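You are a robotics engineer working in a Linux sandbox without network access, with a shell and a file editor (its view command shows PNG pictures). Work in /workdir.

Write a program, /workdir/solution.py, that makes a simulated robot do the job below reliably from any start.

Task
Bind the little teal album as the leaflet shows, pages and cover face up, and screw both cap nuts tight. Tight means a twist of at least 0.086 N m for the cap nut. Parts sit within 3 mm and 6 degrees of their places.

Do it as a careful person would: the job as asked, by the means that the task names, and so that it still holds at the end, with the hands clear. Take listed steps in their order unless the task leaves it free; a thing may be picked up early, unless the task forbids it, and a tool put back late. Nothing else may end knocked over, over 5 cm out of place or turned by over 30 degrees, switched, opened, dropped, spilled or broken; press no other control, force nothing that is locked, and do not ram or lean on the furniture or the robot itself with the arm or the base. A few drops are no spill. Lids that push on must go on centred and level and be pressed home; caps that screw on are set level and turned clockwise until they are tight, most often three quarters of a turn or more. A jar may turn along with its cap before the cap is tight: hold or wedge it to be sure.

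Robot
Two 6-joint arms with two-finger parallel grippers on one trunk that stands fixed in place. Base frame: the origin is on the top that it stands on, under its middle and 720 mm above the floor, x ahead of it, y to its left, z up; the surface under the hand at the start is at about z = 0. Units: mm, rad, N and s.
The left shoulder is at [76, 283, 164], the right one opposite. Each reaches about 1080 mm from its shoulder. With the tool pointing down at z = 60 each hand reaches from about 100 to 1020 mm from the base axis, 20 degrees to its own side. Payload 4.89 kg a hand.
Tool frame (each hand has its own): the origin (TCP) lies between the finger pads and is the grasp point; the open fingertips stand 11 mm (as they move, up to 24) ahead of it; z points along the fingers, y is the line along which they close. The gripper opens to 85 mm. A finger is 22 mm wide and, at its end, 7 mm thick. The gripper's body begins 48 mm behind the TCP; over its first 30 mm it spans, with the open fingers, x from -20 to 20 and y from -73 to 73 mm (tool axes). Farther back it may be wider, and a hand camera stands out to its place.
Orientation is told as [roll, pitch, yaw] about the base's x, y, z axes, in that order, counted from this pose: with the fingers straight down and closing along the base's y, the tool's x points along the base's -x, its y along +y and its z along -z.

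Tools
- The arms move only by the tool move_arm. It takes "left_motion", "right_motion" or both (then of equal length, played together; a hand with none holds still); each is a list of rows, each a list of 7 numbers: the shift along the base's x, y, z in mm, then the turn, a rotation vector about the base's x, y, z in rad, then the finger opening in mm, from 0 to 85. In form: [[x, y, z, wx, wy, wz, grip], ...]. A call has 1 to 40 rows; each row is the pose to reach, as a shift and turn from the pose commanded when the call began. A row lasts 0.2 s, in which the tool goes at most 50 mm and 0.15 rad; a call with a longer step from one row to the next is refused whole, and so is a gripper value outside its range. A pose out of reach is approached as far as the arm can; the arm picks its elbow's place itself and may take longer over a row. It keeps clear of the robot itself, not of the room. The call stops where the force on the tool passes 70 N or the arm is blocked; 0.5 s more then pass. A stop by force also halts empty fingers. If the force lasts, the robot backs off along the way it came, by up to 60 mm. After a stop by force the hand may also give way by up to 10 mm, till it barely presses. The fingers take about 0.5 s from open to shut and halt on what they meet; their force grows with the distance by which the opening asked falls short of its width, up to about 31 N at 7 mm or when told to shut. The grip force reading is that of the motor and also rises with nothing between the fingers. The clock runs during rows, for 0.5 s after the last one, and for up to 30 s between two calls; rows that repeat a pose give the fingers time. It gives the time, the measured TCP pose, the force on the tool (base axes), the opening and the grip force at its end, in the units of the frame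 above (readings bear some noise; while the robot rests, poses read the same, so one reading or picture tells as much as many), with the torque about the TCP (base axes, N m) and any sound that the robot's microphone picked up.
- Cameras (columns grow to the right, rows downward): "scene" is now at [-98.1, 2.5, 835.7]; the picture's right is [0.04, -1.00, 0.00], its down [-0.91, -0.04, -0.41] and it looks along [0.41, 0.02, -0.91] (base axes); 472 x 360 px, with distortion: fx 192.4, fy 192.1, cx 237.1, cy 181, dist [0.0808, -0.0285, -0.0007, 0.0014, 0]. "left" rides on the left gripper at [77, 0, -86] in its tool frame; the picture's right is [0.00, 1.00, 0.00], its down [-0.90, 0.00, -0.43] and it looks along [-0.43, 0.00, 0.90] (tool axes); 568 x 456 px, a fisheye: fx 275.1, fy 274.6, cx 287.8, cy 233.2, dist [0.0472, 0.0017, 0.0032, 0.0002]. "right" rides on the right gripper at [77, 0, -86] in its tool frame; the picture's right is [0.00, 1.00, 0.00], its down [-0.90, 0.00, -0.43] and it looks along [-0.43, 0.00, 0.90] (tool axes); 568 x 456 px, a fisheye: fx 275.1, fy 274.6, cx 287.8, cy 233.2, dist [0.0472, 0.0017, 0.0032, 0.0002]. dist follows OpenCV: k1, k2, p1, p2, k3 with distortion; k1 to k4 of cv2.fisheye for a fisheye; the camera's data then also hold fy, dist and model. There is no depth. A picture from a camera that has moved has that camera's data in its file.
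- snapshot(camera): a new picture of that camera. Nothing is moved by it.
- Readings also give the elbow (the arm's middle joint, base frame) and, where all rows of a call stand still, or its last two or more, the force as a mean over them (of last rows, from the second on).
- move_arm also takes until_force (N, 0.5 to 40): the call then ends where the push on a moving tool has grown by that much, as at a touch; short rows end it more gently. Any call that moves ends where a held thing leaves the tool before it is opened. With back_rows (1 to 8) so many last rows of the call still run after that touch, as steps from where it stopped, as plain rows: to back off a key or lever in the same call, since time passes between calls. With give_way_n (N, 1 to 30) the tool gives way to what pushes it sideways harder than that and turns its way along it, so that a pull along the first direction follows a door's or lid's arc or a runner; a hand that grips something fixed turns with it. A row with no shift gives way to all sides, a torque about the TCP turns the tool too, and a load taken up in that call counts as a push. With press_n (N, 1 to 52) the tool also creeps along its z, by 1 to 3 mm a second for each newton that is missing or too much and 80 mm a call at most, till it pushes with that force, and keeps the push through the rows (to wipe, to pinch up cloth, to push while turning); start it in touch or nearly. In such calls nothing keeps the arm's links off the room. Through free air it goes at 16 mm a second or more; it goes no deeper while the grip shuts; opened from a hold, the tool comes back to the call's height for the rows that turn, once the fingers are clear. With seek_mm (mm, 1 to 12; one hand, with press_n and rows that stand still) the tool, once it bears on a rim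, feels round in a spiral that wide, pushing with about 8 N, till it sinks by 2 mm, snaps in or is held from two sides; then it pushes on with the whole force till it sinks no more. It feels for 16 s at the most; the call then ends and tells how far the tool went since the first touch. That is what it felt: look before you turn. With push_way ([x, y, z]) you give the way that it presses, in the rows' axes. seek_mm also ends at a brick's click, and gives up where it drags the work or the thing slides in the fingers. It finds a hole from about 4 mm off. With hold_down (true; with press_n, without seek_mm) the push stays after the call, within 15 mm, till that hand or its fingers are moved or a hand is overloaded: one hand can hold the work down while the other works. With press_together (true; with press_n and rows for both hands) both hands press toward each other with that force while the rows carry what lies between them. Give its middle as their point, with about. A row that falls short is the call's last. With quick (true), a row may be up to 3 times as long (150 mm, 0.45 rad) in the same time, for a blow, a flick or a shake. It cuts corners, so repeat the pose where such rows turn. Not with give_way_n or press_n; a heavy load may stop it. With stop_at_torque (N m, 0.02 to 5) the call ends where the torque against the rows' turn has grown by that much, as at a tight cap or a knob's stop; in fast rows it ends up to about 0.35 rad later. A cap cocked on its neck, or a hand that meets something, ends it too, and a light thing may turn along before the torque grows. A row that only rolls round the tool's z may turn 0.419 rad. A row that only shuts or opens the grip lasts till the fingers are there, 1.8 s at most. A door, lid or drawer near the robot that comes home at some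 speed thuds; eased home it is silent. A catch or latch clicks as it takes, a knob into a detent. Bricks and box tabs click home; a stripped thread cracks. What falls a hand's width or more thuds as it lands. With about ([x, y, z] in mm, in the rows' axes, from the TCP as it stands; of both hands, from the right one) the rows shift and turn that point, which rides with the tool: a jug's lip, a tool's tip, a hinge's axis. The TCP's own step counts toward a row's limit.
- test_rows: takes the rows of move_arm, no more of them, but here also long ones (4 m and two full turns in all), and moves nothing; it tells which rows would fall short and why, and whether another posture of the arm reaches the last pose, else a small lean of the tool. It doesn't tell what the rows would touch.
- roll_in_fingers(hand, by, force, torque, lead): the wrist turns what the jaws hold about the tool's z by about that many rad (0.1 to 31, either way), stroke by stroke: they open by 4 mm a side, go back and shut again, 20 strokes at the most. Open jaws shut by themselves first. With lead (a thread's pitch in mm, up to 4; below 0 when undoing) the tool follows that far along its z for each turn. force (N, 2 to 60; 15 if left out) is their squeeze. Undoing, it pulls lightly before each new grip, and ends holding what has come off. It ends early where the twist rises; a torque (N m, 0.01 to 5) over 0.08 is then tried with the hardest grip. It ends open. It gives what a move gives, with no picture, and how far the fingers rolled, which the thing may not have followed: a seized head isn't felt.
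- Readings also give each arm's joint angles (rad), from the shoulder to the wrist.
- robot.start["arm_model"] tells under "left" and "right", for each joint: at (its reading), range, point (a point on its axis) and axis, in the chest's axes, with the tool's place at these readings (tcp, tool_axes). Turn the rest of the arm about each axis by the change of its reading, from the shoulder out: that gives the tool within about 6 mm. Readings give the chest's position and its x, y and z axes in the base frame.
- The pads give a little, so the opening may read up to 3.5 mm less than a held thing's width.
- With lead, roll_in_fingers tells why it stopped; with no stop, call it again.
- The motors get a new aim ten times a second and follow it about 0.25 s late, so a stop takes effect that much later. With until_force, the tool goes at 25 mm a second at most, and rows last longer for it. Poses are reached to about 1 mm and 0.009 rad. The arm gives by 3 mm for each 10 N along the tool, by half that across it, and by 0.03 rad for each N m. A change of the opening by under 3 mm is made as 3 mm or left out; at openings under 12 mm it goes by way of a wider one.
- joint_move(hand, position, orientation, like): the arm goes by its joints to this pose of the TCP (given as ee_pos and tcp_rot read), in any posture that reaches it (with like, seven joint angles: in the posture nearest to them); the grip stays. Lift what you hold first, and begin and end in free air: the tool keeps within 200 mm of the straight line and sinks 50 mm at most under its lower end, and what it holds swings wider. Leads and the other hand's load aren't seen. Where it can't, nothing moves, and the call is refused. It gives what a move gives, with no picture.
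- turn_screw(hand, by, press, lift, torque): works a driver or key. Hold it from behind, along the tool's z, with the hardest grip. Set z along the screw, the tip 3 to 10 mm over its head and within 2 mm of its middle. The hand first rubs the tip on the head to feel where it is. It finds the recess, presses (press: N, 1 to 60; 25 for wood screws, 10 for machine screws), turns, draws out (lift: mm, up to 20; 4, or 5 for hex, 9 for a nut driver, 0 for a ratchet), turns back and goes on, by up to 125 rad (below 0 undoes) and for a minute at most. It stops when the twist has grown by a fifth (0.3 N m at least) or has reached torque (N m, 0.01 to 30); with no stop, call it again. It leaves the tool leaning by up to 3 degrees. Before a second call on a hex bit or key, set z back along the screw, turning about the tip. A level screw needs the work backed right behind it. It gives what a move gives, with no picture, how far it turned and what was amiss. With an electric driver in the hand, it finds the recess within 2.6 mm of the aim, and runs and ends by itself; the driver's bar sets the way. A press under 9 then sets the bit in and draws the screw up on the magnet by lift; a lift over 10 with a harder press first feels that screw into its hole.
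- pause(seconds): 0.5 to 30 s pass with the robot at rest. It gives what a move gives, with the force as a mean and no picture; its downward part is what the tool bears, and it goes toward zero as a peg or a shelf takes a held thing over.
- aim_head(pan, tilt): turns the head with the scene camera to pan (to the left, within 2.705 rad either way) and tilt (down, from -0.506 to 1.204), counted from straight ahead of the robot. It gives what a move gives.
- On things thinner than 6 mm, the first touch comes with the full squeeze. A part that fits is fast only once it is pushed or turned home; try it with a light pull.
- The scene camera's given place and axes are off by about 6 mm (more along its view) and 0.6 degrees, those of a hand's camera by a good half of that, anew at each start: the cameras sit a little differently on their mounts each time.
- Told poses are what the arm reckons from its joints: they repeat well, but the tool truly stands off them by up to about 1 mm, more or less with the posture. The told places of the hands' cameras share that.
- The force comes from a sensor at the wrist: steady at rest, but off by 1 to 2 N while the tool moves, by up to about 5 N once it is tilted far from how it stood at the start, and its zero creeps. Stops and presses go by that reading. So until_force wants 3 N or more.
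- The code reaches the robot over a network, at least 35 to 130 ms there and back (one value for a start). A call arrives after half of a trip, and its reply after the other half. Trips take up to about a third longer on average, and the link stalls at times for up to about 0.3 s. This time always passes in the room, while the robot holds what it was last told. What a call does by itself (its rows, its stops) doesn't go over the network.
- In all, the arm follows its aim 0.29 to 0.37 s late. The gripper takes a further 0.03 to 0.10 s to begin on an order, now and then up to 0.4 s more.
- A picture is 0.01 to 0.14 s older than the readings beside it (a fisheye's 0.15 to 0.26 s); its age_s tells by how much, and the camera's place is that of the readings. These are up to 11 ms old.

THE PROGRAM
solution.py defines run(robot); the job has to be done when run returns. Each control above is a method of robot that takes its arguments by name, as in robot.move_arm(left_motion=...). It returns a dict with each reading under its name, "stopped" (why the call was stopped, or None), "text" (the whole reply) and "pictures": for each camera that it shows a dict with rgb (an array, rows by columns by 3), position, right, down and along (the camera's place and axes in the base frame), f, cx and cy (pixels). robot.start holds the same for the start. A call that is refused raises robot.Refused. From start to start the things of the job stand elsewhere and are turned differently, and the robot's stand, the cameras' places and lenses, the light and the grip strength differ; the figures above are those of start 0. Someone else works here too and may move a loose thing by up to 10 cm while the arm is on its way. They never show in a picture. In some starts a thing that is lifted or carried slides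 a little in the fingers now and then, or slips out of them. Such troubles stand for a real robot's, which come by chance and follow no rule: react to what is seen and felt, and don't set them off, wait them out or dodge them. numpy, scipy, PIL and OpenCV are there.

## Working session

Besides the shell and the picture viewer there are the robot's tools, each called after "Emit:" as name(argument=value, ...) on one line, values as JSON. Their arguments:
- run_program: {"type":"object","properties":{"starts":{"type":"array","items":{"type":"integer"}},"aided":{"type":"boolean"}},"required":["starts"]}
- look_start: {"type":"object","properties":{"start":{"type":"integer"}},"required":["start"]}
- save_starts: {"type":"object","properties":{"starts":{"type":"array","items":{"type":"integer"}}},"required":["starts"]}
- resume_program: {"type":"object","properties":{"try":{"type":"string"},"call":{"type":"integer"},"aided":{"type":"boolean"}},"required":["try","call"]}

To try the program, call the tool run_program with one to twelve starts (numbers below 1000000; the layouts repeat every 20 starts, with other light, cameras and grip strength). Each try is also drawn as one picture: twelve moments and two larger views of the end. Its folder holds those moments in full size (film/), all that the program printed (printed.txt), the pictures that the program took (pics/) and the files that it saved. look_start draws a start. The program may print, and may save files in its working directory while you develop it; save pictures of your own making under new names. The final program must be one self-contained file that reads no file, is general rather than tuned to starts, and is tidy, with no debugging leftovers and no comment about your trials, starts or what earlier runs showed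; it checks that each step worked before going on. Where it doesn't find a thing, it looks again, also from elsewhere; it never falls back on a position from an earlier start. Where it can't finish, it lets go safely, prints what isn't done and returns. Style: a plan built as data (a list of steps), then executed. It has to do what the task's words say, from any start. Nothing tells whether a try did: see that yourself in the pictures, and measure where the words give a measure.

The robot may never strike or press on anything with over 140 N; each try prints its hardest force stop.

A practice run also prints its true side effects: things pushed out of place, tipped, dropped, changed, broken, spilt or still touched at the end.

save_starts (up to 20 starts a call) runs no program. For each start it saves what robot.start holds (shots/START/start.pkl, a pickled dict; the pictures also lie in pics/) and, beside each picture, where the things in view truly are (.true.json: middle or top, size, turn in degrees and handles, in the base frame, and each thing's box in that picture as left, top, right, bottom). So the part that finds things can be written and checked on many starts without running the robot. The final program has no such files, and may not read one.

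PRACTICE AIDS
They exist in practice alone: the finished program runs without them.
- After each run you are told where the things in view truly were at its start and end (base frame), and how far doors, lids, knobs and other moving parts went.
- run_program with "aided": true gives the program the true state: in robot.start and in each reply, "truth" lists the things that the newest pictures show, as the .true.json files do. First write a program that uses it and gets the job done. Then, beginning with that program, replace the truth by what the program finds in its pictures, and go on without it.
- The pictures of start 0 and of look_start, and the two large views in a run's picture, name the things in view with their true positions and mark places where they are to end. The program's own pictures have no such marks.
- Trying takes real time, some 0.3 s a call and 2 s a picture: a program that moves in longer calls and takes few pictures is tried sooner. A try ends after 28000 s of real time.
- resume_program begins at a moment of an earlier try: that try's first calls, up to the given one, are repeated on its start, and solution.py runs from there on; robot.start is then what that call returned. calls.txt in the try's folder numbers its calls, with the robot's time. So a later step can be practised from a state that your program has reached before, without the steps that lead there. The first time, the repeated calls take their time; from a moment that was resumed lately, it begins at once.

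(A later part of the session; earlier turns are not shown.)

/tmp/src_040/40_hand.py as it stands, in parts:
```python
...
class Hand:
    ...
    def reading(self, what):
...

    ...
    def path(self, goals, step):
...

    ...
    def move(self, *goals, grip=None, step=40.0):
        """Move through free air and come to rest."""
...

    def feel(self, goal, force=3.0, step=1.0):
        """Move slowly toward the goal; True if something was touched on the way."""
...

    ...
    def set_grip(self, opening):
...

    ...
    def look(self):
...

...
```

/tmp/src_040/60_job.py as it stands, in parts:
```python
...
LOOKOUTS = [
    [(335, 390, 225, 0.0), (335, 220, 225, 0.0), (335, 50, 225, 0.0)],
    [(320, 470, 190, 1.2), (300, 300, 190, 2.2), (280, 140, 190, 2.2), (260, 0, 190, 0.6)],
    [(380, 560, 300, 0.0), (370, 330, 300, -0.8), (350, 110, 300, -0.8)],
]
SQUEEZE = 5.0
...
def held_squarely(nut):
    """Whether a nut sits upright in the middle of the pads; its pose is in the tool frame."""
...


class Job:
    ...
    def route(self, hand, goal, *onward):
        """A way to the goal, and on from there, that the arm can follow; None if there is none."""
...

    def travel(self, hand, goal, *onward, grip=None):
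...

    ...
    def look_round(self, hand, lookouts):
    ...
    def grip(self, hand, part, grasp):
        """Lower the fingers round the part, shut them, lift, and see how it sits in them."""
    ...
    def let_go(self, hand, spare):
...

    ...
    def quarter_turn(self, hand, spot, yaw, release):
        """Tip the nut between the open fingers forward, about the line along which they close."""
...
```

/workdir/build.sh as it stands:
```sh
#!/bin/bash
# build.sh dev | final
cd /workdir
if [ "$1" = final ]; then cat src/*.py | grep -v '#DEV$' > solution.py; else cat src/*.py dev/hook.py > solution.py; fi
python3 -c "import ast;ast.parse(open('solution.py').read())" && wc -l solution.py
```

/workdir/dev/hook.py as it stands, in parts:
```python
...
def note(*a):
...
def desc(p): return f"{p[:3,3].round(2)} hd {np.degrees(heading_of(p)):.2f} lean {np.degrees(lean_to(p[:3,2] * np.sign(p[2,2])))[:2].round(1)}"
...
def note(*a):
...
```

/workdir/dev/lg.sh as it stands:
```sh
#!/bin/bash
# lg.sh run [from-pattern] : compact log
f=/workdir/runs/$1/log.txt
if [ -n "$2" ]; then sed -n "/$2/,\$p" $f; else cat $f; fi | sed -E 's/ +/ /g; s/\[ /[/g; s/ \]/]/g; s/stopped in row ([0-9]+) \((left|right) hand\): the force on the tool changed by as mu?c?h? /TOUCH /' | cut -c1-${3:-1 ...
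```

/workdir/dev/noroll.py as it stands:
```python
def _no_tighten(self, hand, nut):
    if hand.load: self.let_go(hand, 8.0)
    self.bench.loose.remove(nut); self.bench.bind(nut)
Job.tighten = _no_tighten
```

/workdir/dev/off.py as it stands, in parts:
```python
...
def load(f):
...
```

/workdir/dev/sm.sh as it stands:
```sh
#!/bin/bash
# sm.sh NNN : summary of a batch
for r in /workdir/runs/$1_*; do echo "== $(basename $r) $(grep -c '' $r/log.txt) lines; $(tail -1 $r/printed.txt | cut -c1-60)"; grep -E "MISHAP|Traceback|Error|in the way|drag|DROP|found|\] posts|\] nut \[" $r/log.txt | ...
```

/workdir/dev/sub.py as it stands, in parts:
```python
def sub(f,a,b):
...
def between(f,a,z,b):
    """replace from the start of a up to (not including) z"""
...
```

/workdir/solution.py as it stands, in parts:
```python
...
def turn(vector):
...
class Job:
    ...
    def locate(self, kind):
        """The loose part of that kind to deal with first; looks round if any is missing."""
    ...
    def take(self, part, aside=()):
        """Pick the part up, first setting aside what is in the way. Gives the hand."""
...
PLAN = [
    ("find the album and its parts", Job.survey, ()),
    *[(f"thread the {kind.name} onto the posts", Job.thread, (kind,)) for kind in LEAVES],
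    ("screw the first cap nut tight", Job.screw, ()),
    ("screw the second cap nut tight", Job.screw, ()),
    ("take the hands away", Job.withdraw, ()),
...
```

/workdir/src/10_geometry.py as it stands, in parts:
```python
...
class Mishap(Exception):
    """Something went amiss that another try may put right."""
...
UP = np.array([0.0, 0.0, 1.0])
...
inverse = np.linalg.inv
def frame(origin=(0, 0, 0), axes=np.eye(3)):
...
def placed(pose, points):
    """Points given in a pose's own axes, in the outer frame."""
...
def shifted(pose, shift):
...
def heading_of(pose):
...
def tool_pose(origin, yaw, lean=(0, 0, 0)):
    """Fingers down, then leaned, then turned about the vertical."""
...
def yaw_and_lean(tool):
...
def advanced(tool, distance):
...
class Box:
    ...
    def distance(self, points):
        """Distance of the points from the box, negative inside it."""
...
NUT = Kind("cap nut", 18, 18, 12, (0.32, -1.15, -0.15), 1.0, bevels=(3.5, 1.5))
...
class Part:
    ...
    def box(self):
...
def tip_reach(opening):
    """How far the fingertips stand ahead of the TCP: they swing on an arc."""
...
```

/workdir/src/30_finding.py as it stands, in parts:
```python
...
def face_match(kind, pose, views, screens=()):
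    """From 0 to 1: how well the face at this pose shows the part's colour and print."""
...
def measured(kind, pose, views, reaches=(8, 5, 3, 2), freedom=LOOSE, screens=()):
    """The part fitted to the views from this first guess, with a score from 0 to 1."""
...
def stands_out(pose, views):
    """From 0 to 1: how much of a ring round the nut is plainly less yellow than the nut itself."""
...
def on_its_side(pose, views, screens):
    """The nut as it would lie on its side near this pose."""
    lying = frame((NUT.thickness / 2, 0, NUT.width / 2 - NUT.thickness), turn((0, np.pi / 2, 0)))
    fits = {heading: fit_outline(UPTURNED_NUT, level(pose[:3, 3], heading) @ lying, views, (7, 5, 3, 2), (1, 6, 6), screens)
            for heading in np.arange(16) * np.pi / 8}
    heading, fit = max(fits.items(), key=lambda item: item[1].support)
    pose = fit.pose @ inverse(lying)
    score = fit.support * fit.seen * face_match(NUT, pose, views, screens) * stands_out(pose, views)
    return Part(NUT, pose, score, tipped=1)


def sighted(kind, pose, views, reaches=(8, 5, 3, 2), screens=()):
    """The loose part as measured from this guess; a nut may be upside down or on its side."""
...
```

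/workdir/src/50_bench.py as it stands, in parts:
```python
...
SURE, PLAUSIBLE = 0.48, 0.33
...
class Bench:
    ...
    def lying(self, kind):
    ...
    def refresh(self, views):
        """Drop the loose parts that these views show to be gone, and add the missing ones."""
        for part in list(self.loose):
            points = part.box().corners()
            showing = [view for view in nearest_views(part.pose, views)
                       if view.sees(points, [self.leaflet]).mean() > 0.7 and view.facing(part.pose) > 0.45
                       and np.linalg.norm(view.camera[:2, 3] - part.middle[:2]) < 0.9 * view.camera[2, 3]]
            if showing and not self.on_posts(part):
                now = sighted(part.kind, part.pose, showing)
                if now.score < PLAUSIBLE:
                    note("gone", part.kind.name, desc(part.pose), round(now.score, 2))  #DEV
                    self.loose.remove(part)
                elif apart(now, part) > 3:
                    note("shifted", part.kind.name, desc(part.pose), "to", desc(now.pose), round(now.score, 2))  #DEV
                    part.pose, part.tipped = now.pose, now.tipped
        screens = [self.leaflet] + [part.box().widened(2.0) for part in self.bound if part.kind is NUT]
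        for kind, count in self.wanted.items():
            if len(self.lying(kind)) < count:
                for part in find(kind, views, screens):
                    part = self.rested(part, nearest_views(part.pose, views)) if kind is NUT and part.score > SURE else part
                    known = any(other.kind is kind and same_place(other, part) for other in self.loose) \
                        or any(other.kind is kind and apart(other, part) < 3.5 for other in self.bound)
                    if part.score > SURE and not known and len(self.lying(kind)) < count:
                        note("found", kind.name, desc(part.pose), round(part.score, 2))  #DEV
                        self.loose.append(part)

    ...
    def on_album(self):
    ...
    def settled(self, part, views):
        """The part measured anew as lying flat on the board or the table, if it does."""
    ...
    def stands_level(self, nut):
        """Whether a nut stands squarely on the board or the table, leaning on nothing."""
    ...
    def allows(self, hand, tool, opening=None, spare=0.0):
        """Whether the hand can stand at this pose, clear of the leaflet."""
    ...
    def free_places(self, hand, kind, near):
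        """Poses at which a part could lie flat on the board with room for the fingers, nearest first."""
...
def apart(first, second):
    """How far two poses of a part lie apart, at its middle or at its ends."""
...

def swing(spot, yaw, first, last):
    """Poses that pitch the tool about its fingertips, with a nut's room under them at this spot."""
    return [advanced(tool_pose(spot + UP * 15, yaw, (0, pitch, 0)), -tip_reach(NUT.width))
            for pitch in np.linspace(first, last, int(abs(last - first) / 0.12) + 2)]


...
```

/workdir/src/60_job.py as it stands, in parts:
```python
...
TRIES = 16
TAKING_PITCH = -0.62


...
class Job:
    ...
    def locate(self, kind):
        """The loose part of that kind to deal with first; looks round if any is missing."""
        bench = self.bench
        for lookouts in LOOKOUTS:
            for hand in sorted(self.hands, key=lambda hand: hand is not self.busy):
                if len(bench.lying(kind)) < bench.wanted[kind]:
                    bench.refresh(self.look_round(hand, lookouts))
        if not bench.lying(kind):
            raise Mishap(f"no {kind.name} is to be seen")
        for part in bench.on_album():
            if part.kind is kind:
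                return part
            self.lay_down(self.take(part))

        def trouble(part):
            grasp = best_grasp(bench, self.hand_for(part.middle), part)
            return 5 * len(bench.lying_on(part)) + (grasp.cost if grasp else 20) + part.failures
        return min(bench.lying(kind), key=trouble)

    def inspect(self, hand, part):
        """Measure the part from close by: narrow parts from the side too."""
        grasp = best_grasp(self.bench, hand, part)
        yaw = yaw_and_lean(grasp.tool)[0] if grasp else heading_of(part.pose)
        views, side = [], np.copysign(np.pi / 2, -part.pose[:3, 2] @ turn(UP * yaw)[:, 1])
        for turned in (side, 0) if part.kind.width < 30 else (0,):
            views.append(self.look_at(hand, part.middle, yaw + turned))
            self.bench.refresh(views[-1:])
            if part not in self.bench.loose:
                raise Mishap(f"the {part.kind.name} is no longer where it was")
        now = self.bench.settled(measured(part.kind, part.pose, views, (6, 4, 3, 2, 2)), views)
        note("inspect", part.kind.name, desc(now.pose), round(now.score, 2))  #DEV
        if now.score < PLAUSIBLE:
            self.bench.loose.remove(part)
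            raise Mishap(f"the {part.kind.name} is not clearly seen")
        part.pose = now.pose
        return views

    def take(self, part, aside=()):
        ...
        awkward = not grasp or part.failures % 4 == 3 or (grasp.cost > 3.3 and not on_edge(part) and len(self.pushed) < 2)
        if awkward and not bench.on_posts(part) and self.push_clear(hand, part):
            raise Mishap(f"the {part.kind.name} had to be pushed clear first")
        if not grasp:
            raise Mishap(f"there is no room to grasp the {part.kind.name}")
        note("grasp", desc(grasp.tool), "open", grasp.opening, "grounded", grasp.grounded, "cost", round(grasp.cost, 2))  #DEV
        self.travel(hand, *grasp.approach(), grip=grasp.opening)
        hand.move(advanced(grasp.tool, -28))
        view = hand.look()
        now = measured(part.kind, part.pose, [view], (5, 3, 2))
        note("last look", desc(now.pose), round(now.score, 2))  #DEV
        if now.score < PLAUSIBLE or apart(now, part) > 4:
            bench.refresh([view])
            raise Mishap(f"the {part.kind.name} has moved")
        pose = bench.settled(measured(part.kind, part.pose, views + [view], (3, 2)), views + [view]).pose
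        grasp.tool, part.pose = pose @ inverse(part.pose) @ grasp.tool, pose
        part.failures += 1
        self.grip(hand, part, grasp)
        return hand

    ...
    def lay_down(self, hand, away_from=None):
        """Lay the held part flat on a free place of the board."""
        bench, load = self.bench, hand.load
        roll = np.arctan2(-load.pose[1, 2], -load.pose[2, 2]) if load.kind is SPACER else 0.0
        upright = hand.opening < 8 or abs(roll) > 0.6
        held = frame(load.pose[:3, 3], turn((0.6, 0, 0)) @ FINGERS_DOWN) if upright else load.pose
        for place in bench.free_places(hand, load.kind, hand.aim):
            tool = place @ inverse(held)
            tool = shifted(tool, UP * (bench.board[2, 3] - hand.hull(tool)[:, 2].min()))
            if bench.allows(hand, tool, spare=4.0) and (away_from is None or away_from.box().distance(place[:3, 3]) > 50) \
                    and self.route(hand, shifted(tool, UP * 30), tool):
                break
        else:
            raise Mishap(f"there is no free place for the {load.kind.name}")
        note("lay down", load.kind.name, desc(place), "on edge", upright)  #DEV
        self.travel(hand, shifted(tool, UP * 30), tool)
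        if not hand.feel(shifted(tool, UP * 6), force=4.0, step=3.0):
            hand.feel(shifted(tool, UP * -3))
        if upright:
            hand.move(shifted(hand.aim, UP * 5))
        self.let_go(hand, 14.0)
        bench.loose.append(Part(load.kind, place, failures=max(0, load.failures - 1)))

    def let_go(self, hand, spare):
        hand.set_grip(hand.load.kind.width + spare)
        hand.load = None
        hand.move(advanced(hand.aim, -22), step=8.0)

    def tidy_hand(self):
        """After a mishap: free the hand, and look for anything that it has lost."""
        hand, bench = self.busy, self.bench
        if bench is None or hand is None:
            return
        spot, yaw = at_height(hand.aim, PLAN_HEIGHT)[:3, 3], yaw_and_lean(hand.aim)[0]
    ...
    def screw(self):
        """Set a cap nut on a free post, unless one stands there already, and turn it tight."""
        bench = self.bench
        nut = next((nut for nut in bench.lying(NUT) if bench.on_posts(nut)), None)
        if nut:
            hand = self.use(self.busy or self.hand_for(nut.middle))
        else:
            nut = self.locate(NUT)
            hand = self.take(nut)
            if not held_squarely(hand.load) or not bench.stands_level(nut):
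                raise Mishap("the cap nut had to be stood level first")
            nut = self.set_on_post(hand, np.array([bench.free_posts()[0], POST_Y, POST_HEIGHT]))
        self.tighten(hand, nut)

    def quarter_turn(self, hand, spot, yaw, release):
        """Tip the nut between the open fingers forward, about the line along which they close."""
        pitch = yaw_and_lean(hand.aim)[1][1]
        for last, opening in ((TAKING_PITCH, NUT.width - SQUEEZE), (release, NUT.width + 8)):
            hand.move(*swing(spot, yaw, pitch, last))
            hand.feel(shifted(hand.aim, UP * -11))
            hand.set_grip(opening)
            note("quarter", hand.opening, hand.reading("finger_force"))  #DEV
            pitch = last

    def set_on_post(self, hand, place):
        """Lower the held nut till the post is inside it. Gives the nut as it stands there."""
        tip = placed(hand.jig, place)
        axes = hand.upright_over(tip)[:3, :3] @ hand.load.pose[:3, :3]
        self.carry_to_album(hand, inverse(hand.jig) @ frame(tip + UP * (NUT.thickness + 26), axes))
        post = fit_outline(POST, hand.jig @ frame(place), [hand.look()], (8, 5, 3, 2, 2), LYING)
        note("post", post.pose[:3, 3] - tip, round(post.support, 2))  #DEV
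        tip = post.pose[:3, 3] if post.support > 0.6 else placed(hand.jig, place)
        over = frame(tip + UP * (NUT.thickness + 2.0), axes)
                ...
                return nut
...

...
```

View /workdir/m.png

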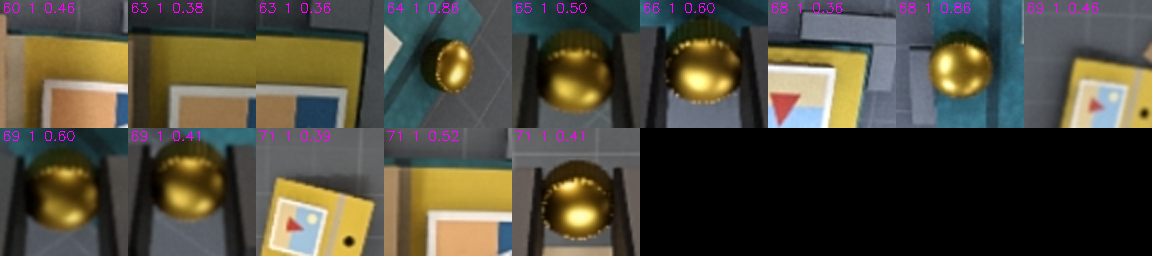

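```bash
cd /workdir && python3 - <<'E'
import sys; sys.path.insert(0,'dev')
from sub import *
sub('f','''face_match(NUT, pose, views, screens) * stands_out(pose, views)
''','''face_match(NUT, pose, views, screens) * stands_out(pose, views) ** 2
''')
sub('j','''TAKING_PITCH = -0.62
''','''# The tool's pitches for tipping a nut over: at taking it, and at letting it go on its side or its foot.
TAKING_PITCH, TIPPED_PITCHES = -0.62, (0.95, 0.75)
''')
sub('j','''        now = self.bench.settled(measured(part.kind, part.pose, views, (6, 4, 3, 2, 2)), views)
        note("inspect", part.kind.name, desc(now.pose), round(now.score, 2))  #DEV''','''        now = self.bench.settled(sighted(part.kind, part.pose, views, (6, 4, 3, 2, 2)), views)
        note("inspect", part.kind.name, desc(now.pose), round(now.score, 2), "TIPPED" * now.tipped)  #DEV''')
sub('j','''        part.pose = now.pose
        return views
''','''        part.pose, part.tipped = now.pose, now.tipped
        return views
''')
between('j','''        view = hand.look()
        now = measured(part.kind, part.pose, [view], (5, 3, 2))''','''        self.grip(hand, part, grasp)''','''        view = hand.look()
        now = sighted(part.kind, part.pose, [view], (5, 3, 2))
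        note("last look", desc(now.pose), round(now.score, 2))  #DEV
        part.failures += 1
        if now.score < PLAUSIBLE or apart(now, part) > 4:
            bench.refresh([view])
            raise Mishap(f"the {part.kind.name} has moved")
        if not part.tipped:
            pose = bench.settled(measured(part.kind, part.pose, views + [view], (3, 2)), views + [view]).pose
            grasp.tool, part.pose = pose @ inverse(part.pose) @ grasp.tool, pose
''')
sub('j','''        self.let_go(hand, 14.0)
        bench.loose.append(Part(load.kind, place, failures=max(0, load.failures - 1)))
''','''        self.let_go(hand, 14.0)
        bench.loose.append(Part(load.kind, place, failures=max(0, load.failures - 1)))
        if upright:
            self.topple(hand, place)

    def topple(self, hand, place):
        """Sweep the shut fingers across a strip's place, just above it, in case it stands on its edge."""
        over = tool_pose(placed(place, UP * (4 + tip_reach(0))), yaw_and_lean(hand.aim)[0])
        start, end = (over @ frame((0, y, 0)) for y in (-19, 10))
        self.travel(hand, shifted(start, UP * 20), grip=0.0)
        hand.feel(start, step=3.0) or hand.feel(end, step=3.0)
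        hand.move(shifted(hand.aim, UP * 25), step=8.0)
''')
sub('j','''            if not held_squarely(hand.load) or not bench.stands_level(nut):
''','''            if nut.tipped:
                self.stand_up(hand, nut.tipped)
                raise Mishap("the cap nut had to be stood upright first")
            if not held_squarely(hand.load) or not bench.stands_level(nut):
''')
between('j','''    def quarter_turn(self, hand, spot, yaw, release):''','''    def set_on_post''','''    def stand_up(self, hand, quarters):
        """Set the held nut down where the hand has room to swing, and tip it over so many times."""
        bench, obstacles = self.bench, self.bench.obstacles()
        for place in bench.free_places(hand, NUT, hand.aim):
            sweep = swing(place, 0, TAKING_PITCH) + swing(place, TAKING_PITCH, TIPPED_PITCHES[0])
            hull = np.vstack([hand.hull(shifted(pose, UP * -12), NUT.width + 8)[:-8] for pose in sweep])
            if all(bench.allows(hand, pose, NUT.width + 8, 4.0) for pose in sweep) \\
                    and all(box.distance(hull).min() > 3 for box in obstacles) and self.route(hand, *sweep):
                break
        else:
            raise Mishap("there is no room to turn the cap nut over")
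        note("stand up", quarters, desc(place))  #DEV
        self.travel(hand, *sweep)
        hand.feel(shifted(hand.aim, UP * -16))
        self.let_go(hand, 8.0)
        bench.loose.append(Part(NUT, place))
        pitch = 0.0
        for tipped in TIPPED_PITCHES[-quarters:]:
            for onward, opening in ((TAKING_PITCH, NUT.width - SQUEEZE), (tipped, NUT.width + 8)):
                hand.move(*swing(place, pitch, onward))
                hand.feel(shifted(hand.aim, UP * -11))
                hand.set_grip(opening)
                note("quarter", hand.opening, hand.reading("finger_force"))  #DEV
                pitch = onward
        hand.move(*swing(place, pitch, 0.0))

''')
between('b','''def swing(spot, yaw, first, last):''','''# ----''','''def swing(place, first, last):
    """Poses that pitch the tool about its fingertips, just over a nut at this place."""
    return [advanced(tool_pose(place[:3, 3] + UP * 3, heading_of(place), (0, pitch, 0)), -tip_reach(NUT.width))
            for pitch in np.linspace(first, last, int(abs(last - first) / 0.12) + 2)]


''')
between('j','''        bench = self.bench
        for lookouts in LOOKOUTS:
            for hand in sorted''','''        for part in bench.on_album():''','''        bench = self.bench
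        for lookouts in LOOKOUTS:
            for hand in sorted(self.hands, key=lambda hand: hand is not self.busy):
                if len(bench.lying(kind)) < bench.wanted[kind]:
                    bench.refresh(self.look_round(hand, lookouts))
        if not bench.lying(kind):
            raise Mishap(f"no {kind.name} is to be seen")
''')
E
grep -n "hull\[:-8\]\|\[:-8\]" src/*.py
```

```text
src/60_job.py:492:            hull = np.vstack([hand.hull(shifted(pose, UP * -12), NUT.width + 8)[:-8] for pose in sweep])
```

```bash
cd /workdir && python3 - <<'E'
import sys; sys.path.insert(0,'dev')
from sub import *
between('j','''        bench, obstacles = self.bench, self.bench.obstacles()
        for place in bench.free_places(hand, NUT, hand.aim):
            sweep''','''        pitch = 0.0''','''        bench, obstacles = self.bench, self.bench.obstacles()
        for place in bench.free_places(hand, NUT, hand.aim):
            tool = shifted(place @ inverse(hand.load.pose), UP * 10)
            sweep = swing(place, 0.0, TAKING_PITCH) + swing(place, TAKING_PITCH, TIPPED_PITCHES[0])
            hull = np.vstack([hand.hull(shifted(pose, UP * -12), NUT.width + 8) for pose in sweep])
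            if all(bench.allows(hand, pose, NUT.width + 8, 4.0) for pose in sweep) \\
                    and all(box.distance(hull).min() > 3 for box in obstacles) and self.route(hand, tool, *sweep):
                break
        else:
            raise Mishap("there is no room to turn the cap nut over")
        note("stand up", quarters, desc(place))  #DEV
        self.travel(hand, tool, *sweep)
        hand.feel(shifted(tool, UP * -14))
        self.let_go(hand, 8.0)
        bench.loose.append(Part(NUT, place))
''')
E
cat > dev/flip2.py <<'E'

def _flip(self):
    b = self.bench
    nut = self.locate(NUT); hand = self.take(nut)
    rng = _T.setdefault('rng', np.random.default_rng(int(abs(self.robot.start['left_ee_pos'][0]) * 10 + self.robot.start['pictures']['left']['f'] * 1000)))
    obstacles = b.obstacles()
    for place in b.free_places(hand, NUT, hand.aim):
        place = place @ frame(axes=turn(UP * rng.uniform(-0.8, 0.8)))
        poses = swing(place, 0, 1.25)
        if all(b.allows(hand, p, 26.0, 4.0) and all(box.distance(hand.hull(shifted(p, -8 * UP), 26.0)).min() > 4 for box in obstacles) for p in poses) \
                and self.route(hand, *poses):
            break
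    else: raise Mishap('no place')
    self.travel(hand, poses[0]); hand.load = None
    last = rng.choice([1.25, 1.05])
    hand.move(*swing(place, 0, last)); hand.feel(shifted(hand.aim, UP * -11)); hand.set_grip(26.0)
    hand.move(*swing(place, last, 0)); hand.move(shifted(hand.aim, UP * 30), step=8.0)
    note('DROP tipped', last, desc(place))
    b.bound.append(Part(NUT, place)); b.wanted[NUT] -= 1
def _forget(self):
    self.bench.bound.clear(); self.bench.wanted = Counter([NUT, NUT])
PLAN[1:7] = [('flip', _flip, ()), ('flip', _flip, ()), ('forget', _forget, ())]
E
sed -i 's/MISHAP|Traceback|Error|in the way|drag|/MISHAP|Traceback|Error|in the way|push|TIPPED|stand up|/' dev/sm.sh
./build.sh dev && cat dev/noroll.py dev/flip2.py >> solution.py
```

```text
1919 solution.py
```

Emit:
run_program(starts=[60,61,62,63,64,65], aided=true)

```text
start 60: the program ran to its end; ended at 345 s after 230 calls; force stops 0; side effects: none; picture: runs/041_start60/film.png
truly, at the start (base frame, mm): yellow album page middle [367.0, -147.0, 18.0], turned -105.0 degrees; spacer strip middle [183.0, 208.0, 8.0], turned -17.0 degrees; pink album page middle [277.0, 348.0, 15.0], turned -122.0 degrees; spacer strip middle [264.0, -298.0, 21.0], turned 171.0 degrees; cream album page middle [339.0, 183.0, 15.0], turned 139.0 degrees; front cover middle [240.0, -345.0, 18.0], turned -88.0 degrees; cap nut middle [398.0, -250.0, 12.0], turned 81.0 degrees; cap nut middle [252.0, -133.0, 12.0], turned -104.0 degrees; album leaflet middle [520.0, -15.0, 133.0], turned -90.0 degrees; iron heat dial middle [770.0, 95.0, 238.0], turned to 0.0 degrees (shut 0.0, open 270.0); quilt square middle [768.0, -332.0, 160.0], its own corners [[923.0, -160.0, 160.0], [619.0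, -178.0, 163.0], [624.0, -484.0, 161.0], [927.0, -468.0, 167.0]], 100% lying open; iron middle [770.0, 110.0, 235.0], turned -90.0 degrees; ironing board middle [770.0, -300.0, -281.0], turned -90.0 degrees; album project board middle [290.0, -15.0, 8.0], turned -90.0 degrees; back cover middle [250.0, -15.0, 20.0], turned -90.0 degrees
truly, at the end (base frame, mm): yellow album page middle [367.0, -148.0, 18.0], turned -105.0 degrees; spacer strip middle [183.0, 208.0, 8.0], turned -17.0 degrees; pink album page middle [277.0, 348.0, 15.0], turned -122.0 degrees; spacer strip middle [264.0, -298.0, 21.0], turned 171.0 degrees; cream album page middle [339.0, 183.0, 15.0], turned 139.0 degrees; front cover middle [240.0, -345.0, 18.0], turned -88.0 degrees; cap nut middle [270.0, 25.0, 35.0], turned 26.0 degrees; cap nut middle [270.0, -55.0, 35.0], turned 173.0 degrees; quilt square middle [768.0, -332.0, 160.0], its own corners [[923.0, -160.0, 160.0], [619.0, -178.0, 163.0], [624.0, -485.0, 161.0], [927.0, -468.0, 167.0]], 100% lying open
truly, parts that move: iron heat dial turns from 0 (shut) to 270 (open) degrees: 0 at the start, 0 to 0 on the way, 0 at the end
The album is bound.

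start 61: the program ran to its end; ended at 550 s after 340 calls; force stops 0; side effects: none; picture: runs/041_start61/film.png
truly, at the start (base frame, mm): yellow album page middle [369.0, -243.0, 15.0], turned 133.0 degrees; spacer strip middle [319.0, 64.0, 8.0], turned -39.0 degrees; pink album page middle [424.0, 289.0, 14.0], turned 167.0 degrees; spacer strip middle [216.0, -206.0, 7.0], turned -61.0 degrees; cream album page middle [359.0, 152.0, 15.0], turned 136.0 degrees; front cover middle [290.0, -395.0, 18.0], turned -88.0 degrees; cap nut middle [346.0, -441.0, 12.0], turned 152.0 degrees; album leaflet middle [570.0, -65.0, 133.0], turned -90.0 degrees; quilt square middle [818.0, -382.0, 160.0], its own corners [[973.0, -210.0, 160.0], [669.0, -228.0, 163.0], [674.0, -534.0, 161.0], [977.0, -518.0, 167.0]], 100% lying open; ironing board middle [820.0, -350.0, -281.0], turned -90.0 degrees; iron heat dial middle [820.0, 45.0, 238.0], turned to 0.0 degrees (shut 0.0, open 270.0); iron middle [820.0, 60.0, 235.0], turned -90.0 degrees; album project board middle [340.0, -65.0, 8.0], turned -90.0 degrees; back cover middle [300.0, -65.0, 20.0], turned -90.0 degrees
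truly, at the end (base frame, mm): yellow album page middle [369.0, -243.0, 15.0], turned 133.0 degrees; spacer strip middle [319.0, 64.0, 8.0], turned -39.0 degrees; pink album page middle [424.0, 289.0, 14.0], turned 167.0 degrees; spacer strip middle [215.0, -206.0, 7.0], turned -61.0 degrees; cream album page middle [358.0, 151.0, 15.0], turned 135.0 degrees; front cover middle [290.0, -395.0, 18.0], turned -88.0 degrees; cap nut middle [321.0, -105.0, 35.0], turned 18.0 degrees; cap nut middle [321.0, -25.0, 35.0], turned -29.0 degrees; album leaflet middle [570.0, -65.0, 133.0], turned -90.0 degrees
truly, parts that move: iron heat dial turns from 0 (shut) to 270 (open) degrees: 0 at the start, 0 to 0 on the way, 0 at the end
The album is bound.

start 62: the program ran to its end; ended at 556 s after 366 calls; force stops 0; side effects: none; picture: runs/041_start62/film.png
truly, at the start (base frame, mm): yellow album page middle [407.0, -160.0, 16.0], turned -93.0 degrees; spacer strip middle [311.0, 63.0, 16.0], turned -167.0 degrees; pink album page middle [362.0, 199.0, 15.0], turned -162.0 degrees; spacer strip middle [246.0, -288.0, 8.0], turned 155.0 degrees; cream album page middle [402.0, 4.0, 13.0], turned -108.0 degrees; front cover middle [290.0, -395.0, 18.0], turned -88.0 degrees; cap nut middle [241.0, -101.0, 12.0], turned 18.0 degrees; cap nut middle [236.0, 8.0, 12.0], turned -162.0 degrees; album leaflet middle [570.0, -65.0, 133.0], turned -90.0 degrees; iron heat dial middle [820.0, 45.0, 238.0], turned to 0.0 degrees (shut 0.0, open 270.0); iron middle [820.0, 60.0, 235.0], turned -90.0 degrees; quilt square middle [818.0, -382.0, 160.0], its own corners [[973.0, -210.0, 160.0], [669.0, -227.0, 163.0], [674.0, -534.0, 161.0],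 [977.0, -518.0, 167.0]], 100% lying open; ironing board middle [820.0, -350.0, -281.0], turned -90.0 degrees; album project board middle [340.0, -65.0, 8.0], turned -90.0 degrees; back cover middle [300.0, -65.0, 20.0], turned -90.0 degrees
truly, at the end (base frame, mm): yellow album page middle [407.0, -160.0, 16.0], turned -92.0 degrees; spacer strip middle [311.0, 63.0, 16.0], turned -167.0 degrees; pink album page middle [362.0, 199.0, 15.0], turned -162.0 degrees; spacer strip middle [246.0, -288.0, 8.0], turned 155.0 degrees; cream album page middle [402.0, 4.0, 13.0], turned -108.0 degrees; front cover middle [290.0, -395.0, 18.0], turned -88.0 degrees; cap nut middle [326.0, -180.0, 12.0], turned -77.0 degrees; cap nut middle [251.0, 106.0, 15.0], turned 160.0 degrees; album leaflet middle [570.0, -65.0, 133.0], turned -90.0 degrees
truly, parts that move: iron heat dial turns from 0 (shut) to 270 (open) degrees: 0 at the start, 0 to 0 on the way, 0 at the end
Stopped: the cap nut is no longer where it was. Not done: screw the first cap nut tight; screw the second cap nut tight

start 63: the program ran to its end; ended at 490 s after 337 calls; force stops 0; side effects: none; picture: runs/041_start63/film.png
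truly, at the start (base frame, mm): yellow album page middle [351.0, -259.0, 9.0], turned 59.0 degrees; spacer strip middle [300.0, 29.0, 8.0], turned -174.0 degrees; pink album page middle [364.0, 369.0, 11.0], turned 160.0 degrees; spacer strip middle [415.0, -354.0, 15.0], turned -175.0 degrees; cream album page middle [349.0, 100.0, 13.0], turned 145.0 degrees; front cover middle [290.0, -395.0, 18.0], turned -88.0 degrees; cap nut middle [455.0, -451.0, 12.0], turned 162.0 degrees; quilt square middle [818.0, -382.0, 160.0], its own corners [[973.0, -210.0, 160.0], [669.0, -228.0, 163.0], [674.0, -534.0, 161.0], [977.0, -518.0, 167.0]], 100% lying open; ironing board middle [820.0, -350.0, -281.0], turned -90.0 degrees; album leaflet middle [570.0, -65.0, 133.0], turned -90.0 degrees; iron heat dial middle [820.0, 45.0, 238.0], turned to 0.0 degrees (shut 0.0, open 270.0); iron middle [820.0, 60.0, 235.0], turned -90.0 degrees
truly, at the end (base frame, mm): yellow album page middle [351.0, -259.0, 9.0], turned 59.0 degrees; spacer strip middle [300.0, 29.0, 8.0], turned -174.0 degrees; pink album page middle [364.0, 370.0, 11.0], turned 160.0 degrees; spacer strip middle [415.0, -354.0, 15.0], turned -175.0 degrees; cream album page middle [349.0, 100.0, 13.0], turned 145.0 degrees; front cover middle [290.0, -395.0, 18.0], turned -88.0 degrees; cap nut middle [320.0, -26.0, 35.0], turned -79.0 degrees; cap nut middle [320.0, -106.0, 35.0], turned -39.0 degrees; album leaflet middle [570.0, -65.0, 133.0], turned -90.0 degrees
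truly, parts that move: iron heat dial turns from 0 (shut) to 270 (open) degrees: 0 at the start, 0 to 0 on the way, 0 at the end
The album is bound.

start 64: the program ran to its end; ended at 679 s after 419 calls; force stops 0; side effects: none; picture: runs/041_start64/film.png
truly, at the start (base frame, mm): yellow album page middle [340.0, -224.0, 14.0], turned 118.0 degrees; spacer strip middle [214.0, -25.0, 6.0], turned 73.0 degrees; pink album page middle [356.0, 285.0, 15.0], turned 41.0 degrees; spacer strip middle [285.0, -262.0, 8.0], turned 107.0 degrees; cream album page middle [350.0, 115.0, 13.0], turned 71.0 degrees; front cover middle [290.0, -395.0, 18.0], turned -88.0 degrees; cap nut middle [248.0, -237.0, 12.0], turned -42.0 degrees; cap nut middle [222.0, -163.0, 12.0], turned 87.0 degrees; quilt square middle [818.0, -382.0, 160.0], its own corners [[973.0, -210.0, 160.0], [669.0, -228.0, 163.0], [674.0, -534.0, 161.0], [977.0, -518.0, 167.0]], 100% lying open; iron heat dial middle [820.0, 45.0, 238.0], turned to 0.0 degrees (shut 0.0, open 270.0); iron middle [820.0, 60.0, 235.0], turned -90.0 degrees; ironing board middle [820.0, -350.0, -281.0], turned -90.0 degrees; album leaflet middle [570.0, -65.0, 133.0], turned -90.0 degrees
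truly, at the end (base frame, mm): yellow album page middle [340.0, -224.0, 14.0], turned 118.0 degrees; spacer strip middle [214.0, -25.0, 6.0], turned 73.0 degrees; pink album page middle [356.0, 285.0, 15.0], turned 41.0 degrees; spacer strip middle [285.0, -262.0, 8.0], turned 107.0 degrees; cream album page middle [350.0, 115.0, 13.0], turned 71.0 degrees; front cover middle [290.0, -395.0, 18.0], turned -88.0 degrees; cap nut middle [319.0, -25.0, 35.0], turned 176.0 degrees; cap nut middle [319.0, -105.0, 35.0], turned 81.0 degrees; album leaflet middle [570.0, -65.0, 133.0], turned -90.0 degrees
truly, parts that move: iron heat dial turns from 0 (shut) to 270 (open) degrees: 0 at the start, 0 to 0 on the way, 0 at the end
The album is bound.

start 65: the program ran to its end; ended at 275 s after 175 calls; force stops 0; side effects: none; picture: runs/041_start65/film.png
truly, at the start (base frame, mm): yellow album page middle [409.0, -210.0, 16.0], turned -80.0 degrees; spacer strip middle [224.0, 64.0, 8.0], turned -27.0 degrees; pink album page middle [339.0, 293.0, 15.0], turned 71.0 degrees; spacer strip middle [309.0, -310.0, 17.0], turned 65.0 degrees; cream album page middle [350.0, 133.0, 14.0], turned 58.0 degrees; front cover middle [290.0, -395.0, 18.0], turned -88.0 degrees; cap nut middle [318.0, -251.0, 12.0], turned 58.0 degrees; cap nut middle [428.0, -379.0, 12.0], turned -35.0 degrees; iron heat dial middle [820.0, 45.0, 238.0], turned to 0.0 degrees (shut 0.0, open 270.0); iron middle [820.0, 60.0, 235.0], turned -90.0 degrees; album leaflet middle [570.0, -65.0, 133.0], turned -90.0 degrees; quilt square middle [818.0, -382.0, 160.0], its own corners [[973.0, -210.0, 160.0], [669.0, -228.0, 163.0], [674.0, -534.0, 161.0], [977.0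, -518.0, 167.0]], 100% lying open; album project board middle [340.0, -65.0, 8.0], turned -90.0 degrees; ironing board middle [820.0, -350.0, -281.0], turned -90.0 degrees; back cover middle [300.0, -65.0, 20.0], turned -90.0 degrees
truly, at the end (base frame, mm): yellow album page middle [409.0, -210.0, 16.0], turned -80.0 degrees; spacer strip middle [224.0, 64.0, 8.0], turned -27.0 degrees; pink album page middle [339.0, 293.0, 15.0], turned 71.0 degrees; spacer strip middle [315.0, -309.0, 18.0], turned 71.0 degrees; cream album page middle [350.0, 133.0, 14.0], turned 58.0 degrees; front cover middle [290.0, -395.0, 18.0], turned -88.0 degrees; cap nut middle [319.0, -25.0, 35.0], turned -91.0 degrees; cap nut middle [320.0, -105.0, 35.0], turned -63.0 degrees; album leaflet middle [570.0, -65.0, 133.0], turned -90.0 degrees
truly, parts that move: iron heat dial turns from 0 (shut) to 270 (open) degrees: 0 at the start, 0 to 0 on the way, 0 at the end
The album is bound.
```

```bash
cd /workdir && for s in 60 61 62 63 64 65; do echo == $s; dev/lg.sh 041_start$s "===== flip" 140 | grep -E "DROP|found|gone|shifted|inspect|stand up|quarter|MISHAP|=====" | sed -E 's/hd -?[0-9.]+ lean \[[^]]*\]//g; s/cap nut //' | cut -c1-90 | head -62 | tr '\n' ';' | sed 's/;/; /g'; echo; done
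```

```text
== 60
[16] ===== flip; [18] inspect [251.83 -133.46 18.3]  0.87 ; [20] DROP tipped 1.25 [259.69 -135.33 18.3] ; [20] ===== flip; [22] inspect [397.55 -250.13 19.78]  0.88 ; [24] MISHAP the right hand was stopped: stopped in row 11 (right hand): the held thing lef; [26] found [380.52 -275.1 18.3]  0.83; [28] inspect [380.57 -275.41 18.3]  0.87 ; [30] DROP tipped 1.05 [379.66 -295.35 18.3] ; [30] ===== forget; [30] ===== screw the first tight; [33] found [374.61 -289.51 18.3]  0.98; [33] found [247.94 -120.11 18.3]  0.92; [35] inspect [374.34 -288.92 18.3]  0.9 ; [42] ===== screw the second tight; [44] inspect [248.22 -119.79 18.3]  0.79 TIPPEDTIPPED; [46] stand up 2 [214.69 -135.33 18.3] ; [46] quarter 17.6 20.2; [46] quarter 25.9 0.0; [46] quarter 17.9 19.4; [46] quarter 25.9 0.1; [46] MISHAP the had to be stood upright first; [48] shifted [214.69 -135.33 18.3]  to [218.7 -134.78 17.23]  0.93; [49] inspect [218.96 -135.18 18.3]  0.94 ; [56] ===== take the hands away; 
== 61
[16] ===== flip; [18] inspect [345.48 -441.13 19.16]  0.92 ; [20] DROP tipped 1.25 [354.52 -404.3 18.1] ; [20] ===== flip; [22] inspect [209.58 -157.14 12.1]  0.73 ; [24] DROP tipped 1.05 [264.78 -184.19 18.1] ; [24] ===== forget; [24] ===== screw the first tight; [27] found [352.03 -412.26 18.1]  0.73; [27] found [263.62 -183.4 18.1]  0.63; [29] inspect [350.41 -408.92 18.1]  0.81 TIPPED; [31] stand up 1 [354.52 -404.3 18.1] ; [31] quarter 17.6 18.2; [31] quarter 26.0 0.1; [31] MISHAP the had to be stood upright first; [33] shifted [354.52 -404.3 18.1]  to [355.23 -400.04 19.34]  0.95; [34] inspect [355.01 -400.41 18.1]  0.94 TIPPEDTIPPED; [36] stand up 2 [354.52 -404.3 18.1] ; [36] quarter 18.1 18.0; [36] quarter 26.0 0.0; [36] quarter 11.2 2.7; [36] MISHAP the right hand was stopped: stopped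 in row 3 (right hand): the held thing left; [39] inspect [355.57 -401.99 18.1]  0.77 TIPPED; [41] stand up 1 [354.52 -404.3 18.1] ; [41] quarter 17.6 17.7; [41] quarter 26.0 0.1; [41] MISHAP the had to be stood upright first; [43] shifted [354.52 -404.3 18.1]  to [355.39 -400.46 18.97]  1.0; [44] inspect [354.96 -401.02 18.1]  0.92 TIPPEDTIPPED; [46] stand up 2 [354.52 -404.3 18.1] ; [46] quarter 18.1 18.2; [46] quarter 26.0 0.1; [46] quarter 17.6 18.0; [46] quarter 26.0 0.2; [46] MISHAP the had to be stood upright first; [48] shifted [354.52 -404.3 18.1]  to [354.61 -400.3 18.95]  0.98; [49] inspect [354.68 -400.12 18.1]  0.89 ; [60] ===== screw the second tight; [62] inspect [265.77 -183.66 18.1]  0.78 TIPPED; [64] stand up 1 [309.66 -284.24 18.1] ; [64] quarter 17.6 18.5; [64] quarter 26.0 0.1; [64] MISHAP the had to be stood upright first; [67] shifted [309.66 -284.24 18.1]  to [310.41 -287.39 17.28]  0.93; [67] inspect [309.65 -287.17 19.22]  0.92 ; [74] ===== take the hands away; 
== 62
[16] ===== flip; [18] inspect [236.25 9.16 18.4]  0.92 ; [20] DROP tipped 1.05 [250.21 115.51 18.4] ; [20] ===== flip; [22] inspect [240.83 -100.69 18.4]  0.88 ; [24] DROP tipped 1.25 [250.19 -184.49 18.4] ; [24] ===== forget; [24] ===== screw the first tight; [27] found [251.54 112.27 18.4]  0.75; [27] found [246.67 -180.8 18.4]  0.64; [29] inspect [249.04 -181.67 18.4]  0.61 TIPPED; [31] stand up 1 [325.19 -184.49 18.4] ; [31] quarter 17.8 19.9; [31] quarter 25.9 0.1; [31] MISHAP the had to be stood upright first; [33] shifted [325.19 -184.49 18.4]  to [326.59 -178.97 17.15]  0.79; [34] gone [326.59 -178.97 17.15]  0.0; [34] MISHAP the is no longer where it was; [38] shifted [251.54 112.27 18.4]  to [251.48 107.41 18.33]  0.86; [38] found [326.46 -179.84 18.4]  0.92; [40] gone [326.46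 -179.84 18.4]  0.0; [40] MISHAP the is no longer where it was; [44] found [326.55 -179.87 18.4]  0.97; [46] gone [326.55 -179.87 18.4]  0.0; [46] MISHAP the is no longer where it was; [50] found [326.61 -179.71 18.4]  0.92; [52] gone [326.61 -179.71 18.4]  0.0; [52] MISHAP the is no longer where it was; [56] found [326.65 -179.54 18.4]  0.93; [58] gone [326.65 -179.54 18.4]  0.0; [58] MISHAP the is no longer where it was; [62] found [326.43 -180. 18.4]  0.92; [64] gone [326.43 -180. 18.4]  0.15; [64] MISHAP the is no longer where it was; [68] found [326.58 -179.83 18.4]  0.92; [70] gone [326.58 -179.83 18.4]  0.0; [70] MISHAP the is no longer where it was; [74] found [326.71 -179.83 18.4]  0.98; [76] gone [326.71 -179.83 18.4]  0.0; [76] MISHAP the is no longer where it was; [80] found [326.49 -179.88 18.4]  0.92; [82] gone [326.49 -179.88 18.4]  0.0; [82] MISHAP the is no longer where it was; [86] found [326.58 -180. 18.4]  1.0; [88] gone [326.58 -180. 18.4]  0.16; [88] MISHAP the is no longer where it was; [92] found [326.52 -179.95 18.4]  1.0; [94] gone [326.52 -179.95 18.4]  0.0; [94] MISHAP the is no longer where it was; [98] shifted spacer strip [311.15 63.33 17.1]  to [310.9 62.64 19.38]  1.0; [98] found [326.54 -179.7 18.4]  0.93; [100] gone [326.54 -179.7 18.4]  0.17; [100] MISHAP the is no longer where it was; [104] found [326.55 -179.71 18.4]  0.98; [106] gone [326.55 -179.71 18.4]  0.0; [106] MISHAP the is no longer where it was; [110] found [326.55 -179.63 18.4]  0.94; [112] gone [326.55 -179.63 18.4]  0.0; [112] MISHAP the is no longer where it was; [116] shifted cream page [402.68 4.69 14.29]  to [401.72 3.55 16.29]  1.0; [116] found [326.47 -179.82 18.4]  0.95; [118] gone [326.47 -179.82 18.4]  0.18; 
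== 63
[16] ===== flip; [18] inspect [454.58 -450.43 18.]  0.99 ; [20] MISHAP the right hand was stopped: stopped in row 11 (right hand): the arm was blocke; [24] found [418.15 -447.47 18.]  0.86; [26] inspect [224.26 -14.22 18.]  0.92 ; [28] MISHAP the right hand was stopped: stopped in row 22 (right hand): the held thing lef; [34] found [370.77 -65.02 18.]  1.0; [36] inspect [370.89 -64.9 18.]  0.86 ; [38] DROP tipped 1.05 [400.33 -105.61 18.] ; [38] ===== flip; [40] inspect [418.33 -447. 18.]  0.94 ; [42] DROP tipped 1.25 [429.68 -445.67 18.] ; [42] ===== forget; [42] ===== screw the first tight; [45] found [402.33 -113.24 18.]  0.98; [45] found [426.45 -451.49 18.]  0.81; [47] inspect [401.98 -112.12 18.]  0.92 ; [56] ===== screw the second tight; [58] inspect [426.88 -449.74 18.]  0.79 TIPPED; [60] stand up 1 [429.68 -445.67 18.] ; [60] quarter 17.7 19.5; [60] quarter 26.1 0.0; [60] MISHAP the had to be stood upright first; [62] shifted [429.68 -445.67 18.]  to [429.99 -449.79 17.87]  0.98; [63] inspect [429.73 -450.21 18.]  0.93 TIPPEDTIPPED; [65] stand up 2 [429.68 -445.67 18.] ; [65] quarter 18.0 19.4; [65] quarter 26.1 0.0; [65] quarter 17.7 19.5; [65] quarter 26.1 0.0; [65] MISHAP the had to be stood upright first; [67] shifted [429.68 -445.67 18.]  to [431.39 -450.15 16.56]  1.0; [68] inspect [431.03 -450.55 18.]  0.93 ; [75] ===== take the hands away; 
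== 64
[16] ===== flip; [18] inspect [248.46 -236.59 17.9]  0.87 ; [20] DROP tipped 1.25 [370.04 -124.94 17.9] ; [20] ===== flip; [22] inspect [222.23 -162.66 17.9]  0.93 ; [24] MISHAP the right hand was stopped: stopped in row 13 (right hand): the arm was blocke; [28] found [347.8 -65.94 17.9]  0.95; [30] inspect [346.92 -65.74 17.9]  0.94 TIPPEDTIPPED; [31] shifted [346.92 -65.74 17.9]  to [346.96 -65.67 21.91]  0.85; [31] MISHAP the has moved; [34] inspect [346.87 -65.89 17.9]  0.82 TIPPEDTIPPED; [36] MISHAP the right hand was stopped: stopped in row 13 (right hand): the arm was blocke; [40] found [375.01 -106.44 17.9]  0.91; [42] inspect [374.35 -106.04 17.9]  0.79 TIPPEDTIPPED; [44] DROP tipped 1.25 [429.92 -64.82 17.9] ; [44] ===== forget; [44] ===== screw the first tight; [47] found [376.77 -44.1 17.9]  0.91; [47] found [429.41 -61.8 17.9]  0.72; [48] shifted [429.41 -61.8 17.9]  to [426.76 -60.27 18.17]  0.62; [49] inspect [425.95 -58.95 17.9]  0.65 TIPPED; [51] stand up 1 [399.96 -84.88 17.9] ; [51] quarter 17.6 19.0; [51] quarter 25.9 0.1; [51] MISHAP the had to be stood upright first; [53] shifted [399.96 -84.88 17.9]  to [399.68 -87.64 15.79]  0.95; [54] shifted [399.68 -87.64 15.79]  to [403.1 -87. 16.36]  0.57; [54] inspect [400.63 -89.21 17.9]  0.74 TIPPEDTIPPED; [55] shifted [400.63 -89.21 17.9]  to [405.48 -85.27 12.81]  0.6; [55] MISHAP the has moved; [57] shifted [405.48 -85.27 12.81]  to [400.03 -88.26 14.91]  0.97; [58] gone [400.03 -88.26 14.91]  0.12; [58] inspect [375.31 -43.86 17.9]  0.8 TIPPEDTIPPED; [59] shifted [375.31 -43.86 17.9]  to [380.34 -40.96 12.86]  0.52; [59] MISHAP the has moved; [63] shifted [380.34 -40.96 12.86]  to [375.11 -43.55 20.98]  0.86; [63] found [401.6 -88.95 17.9]  0.83; [65] inspect [400.38 -88.32 17.9]  0.89 TIPPEDTIPPED;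 [66] gone [400.38 -88.32 17.9]  0.28; [66] MISHAP the has moved; [70] found [401.9 -89.26 17.9]  0.75; [72] inspect [400.6 -89.33 17.9]  0.77 TIPPEDTIPPED; [74] stand up 2 [399.96 -84.88 17.9] ; [74] quarter 17.9 18.5; [74] quarter 25.9 0.0; [74] quarter 17.6 18.7; [74] quarter 25.9 0.0; [74] MISHAP the had to be stood upright first; [77] shifted [399.96 -84.88 17.9]  to [400.74 -87.84 17.17]  0.98; [77] inspect [400.36 -87.81 17.9]  0.93 ; [85] ===== screw the second tight; [87] inspect [375.53 -44.15 17.9]  0.77 TIPPEDTIPPED; [89] stand up 2 [369.88 -44.94 17.9] ; [89] quarter 17.6 18.6; [89] quarter 25.9 0.0; [89] quarter 17.6 18.4; [89] quarter 25.9 0.0; [89] MISHAP the had to be stood upright first; [92] inspect [370.69 -47.2 17.9]  0.9 ; [99] ===== take the hands away; 
== 65
[16] ===== flip; [18] inspect [427.36 -379.16 17.9]  0.85 ; [20] DROP tipped 1.05 [429.25 -384.84 17.9] ; [20] ===== flip; [22] inspect [317.67 -251.21 17.9]  0.68 ; [24] DROP tipped 1.05 [324.28 -184.83 17.9] ; [24] ===== forget; [24] ===== screw the first tight; [27] found [331.56 -190.72 17.9]  1.0; [27] found [432.41 -377.06 17.9]  0.92; [29] inspect [431.98 -377.02 17.9]  0.86 ; [30] gone [431.98 -377.02 17.9]  0.0; [30] found [341.32 -412.26 17.9]  0.93; [30] MISHAP the has moved; [33] inspect [331.18 -191.12 19.38]  0.94 ; [40] ===== screw the second tight; [42] inspect [341.71 -411.43 18.78]  0.87 ; [49] ===== take the hands away; 
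```

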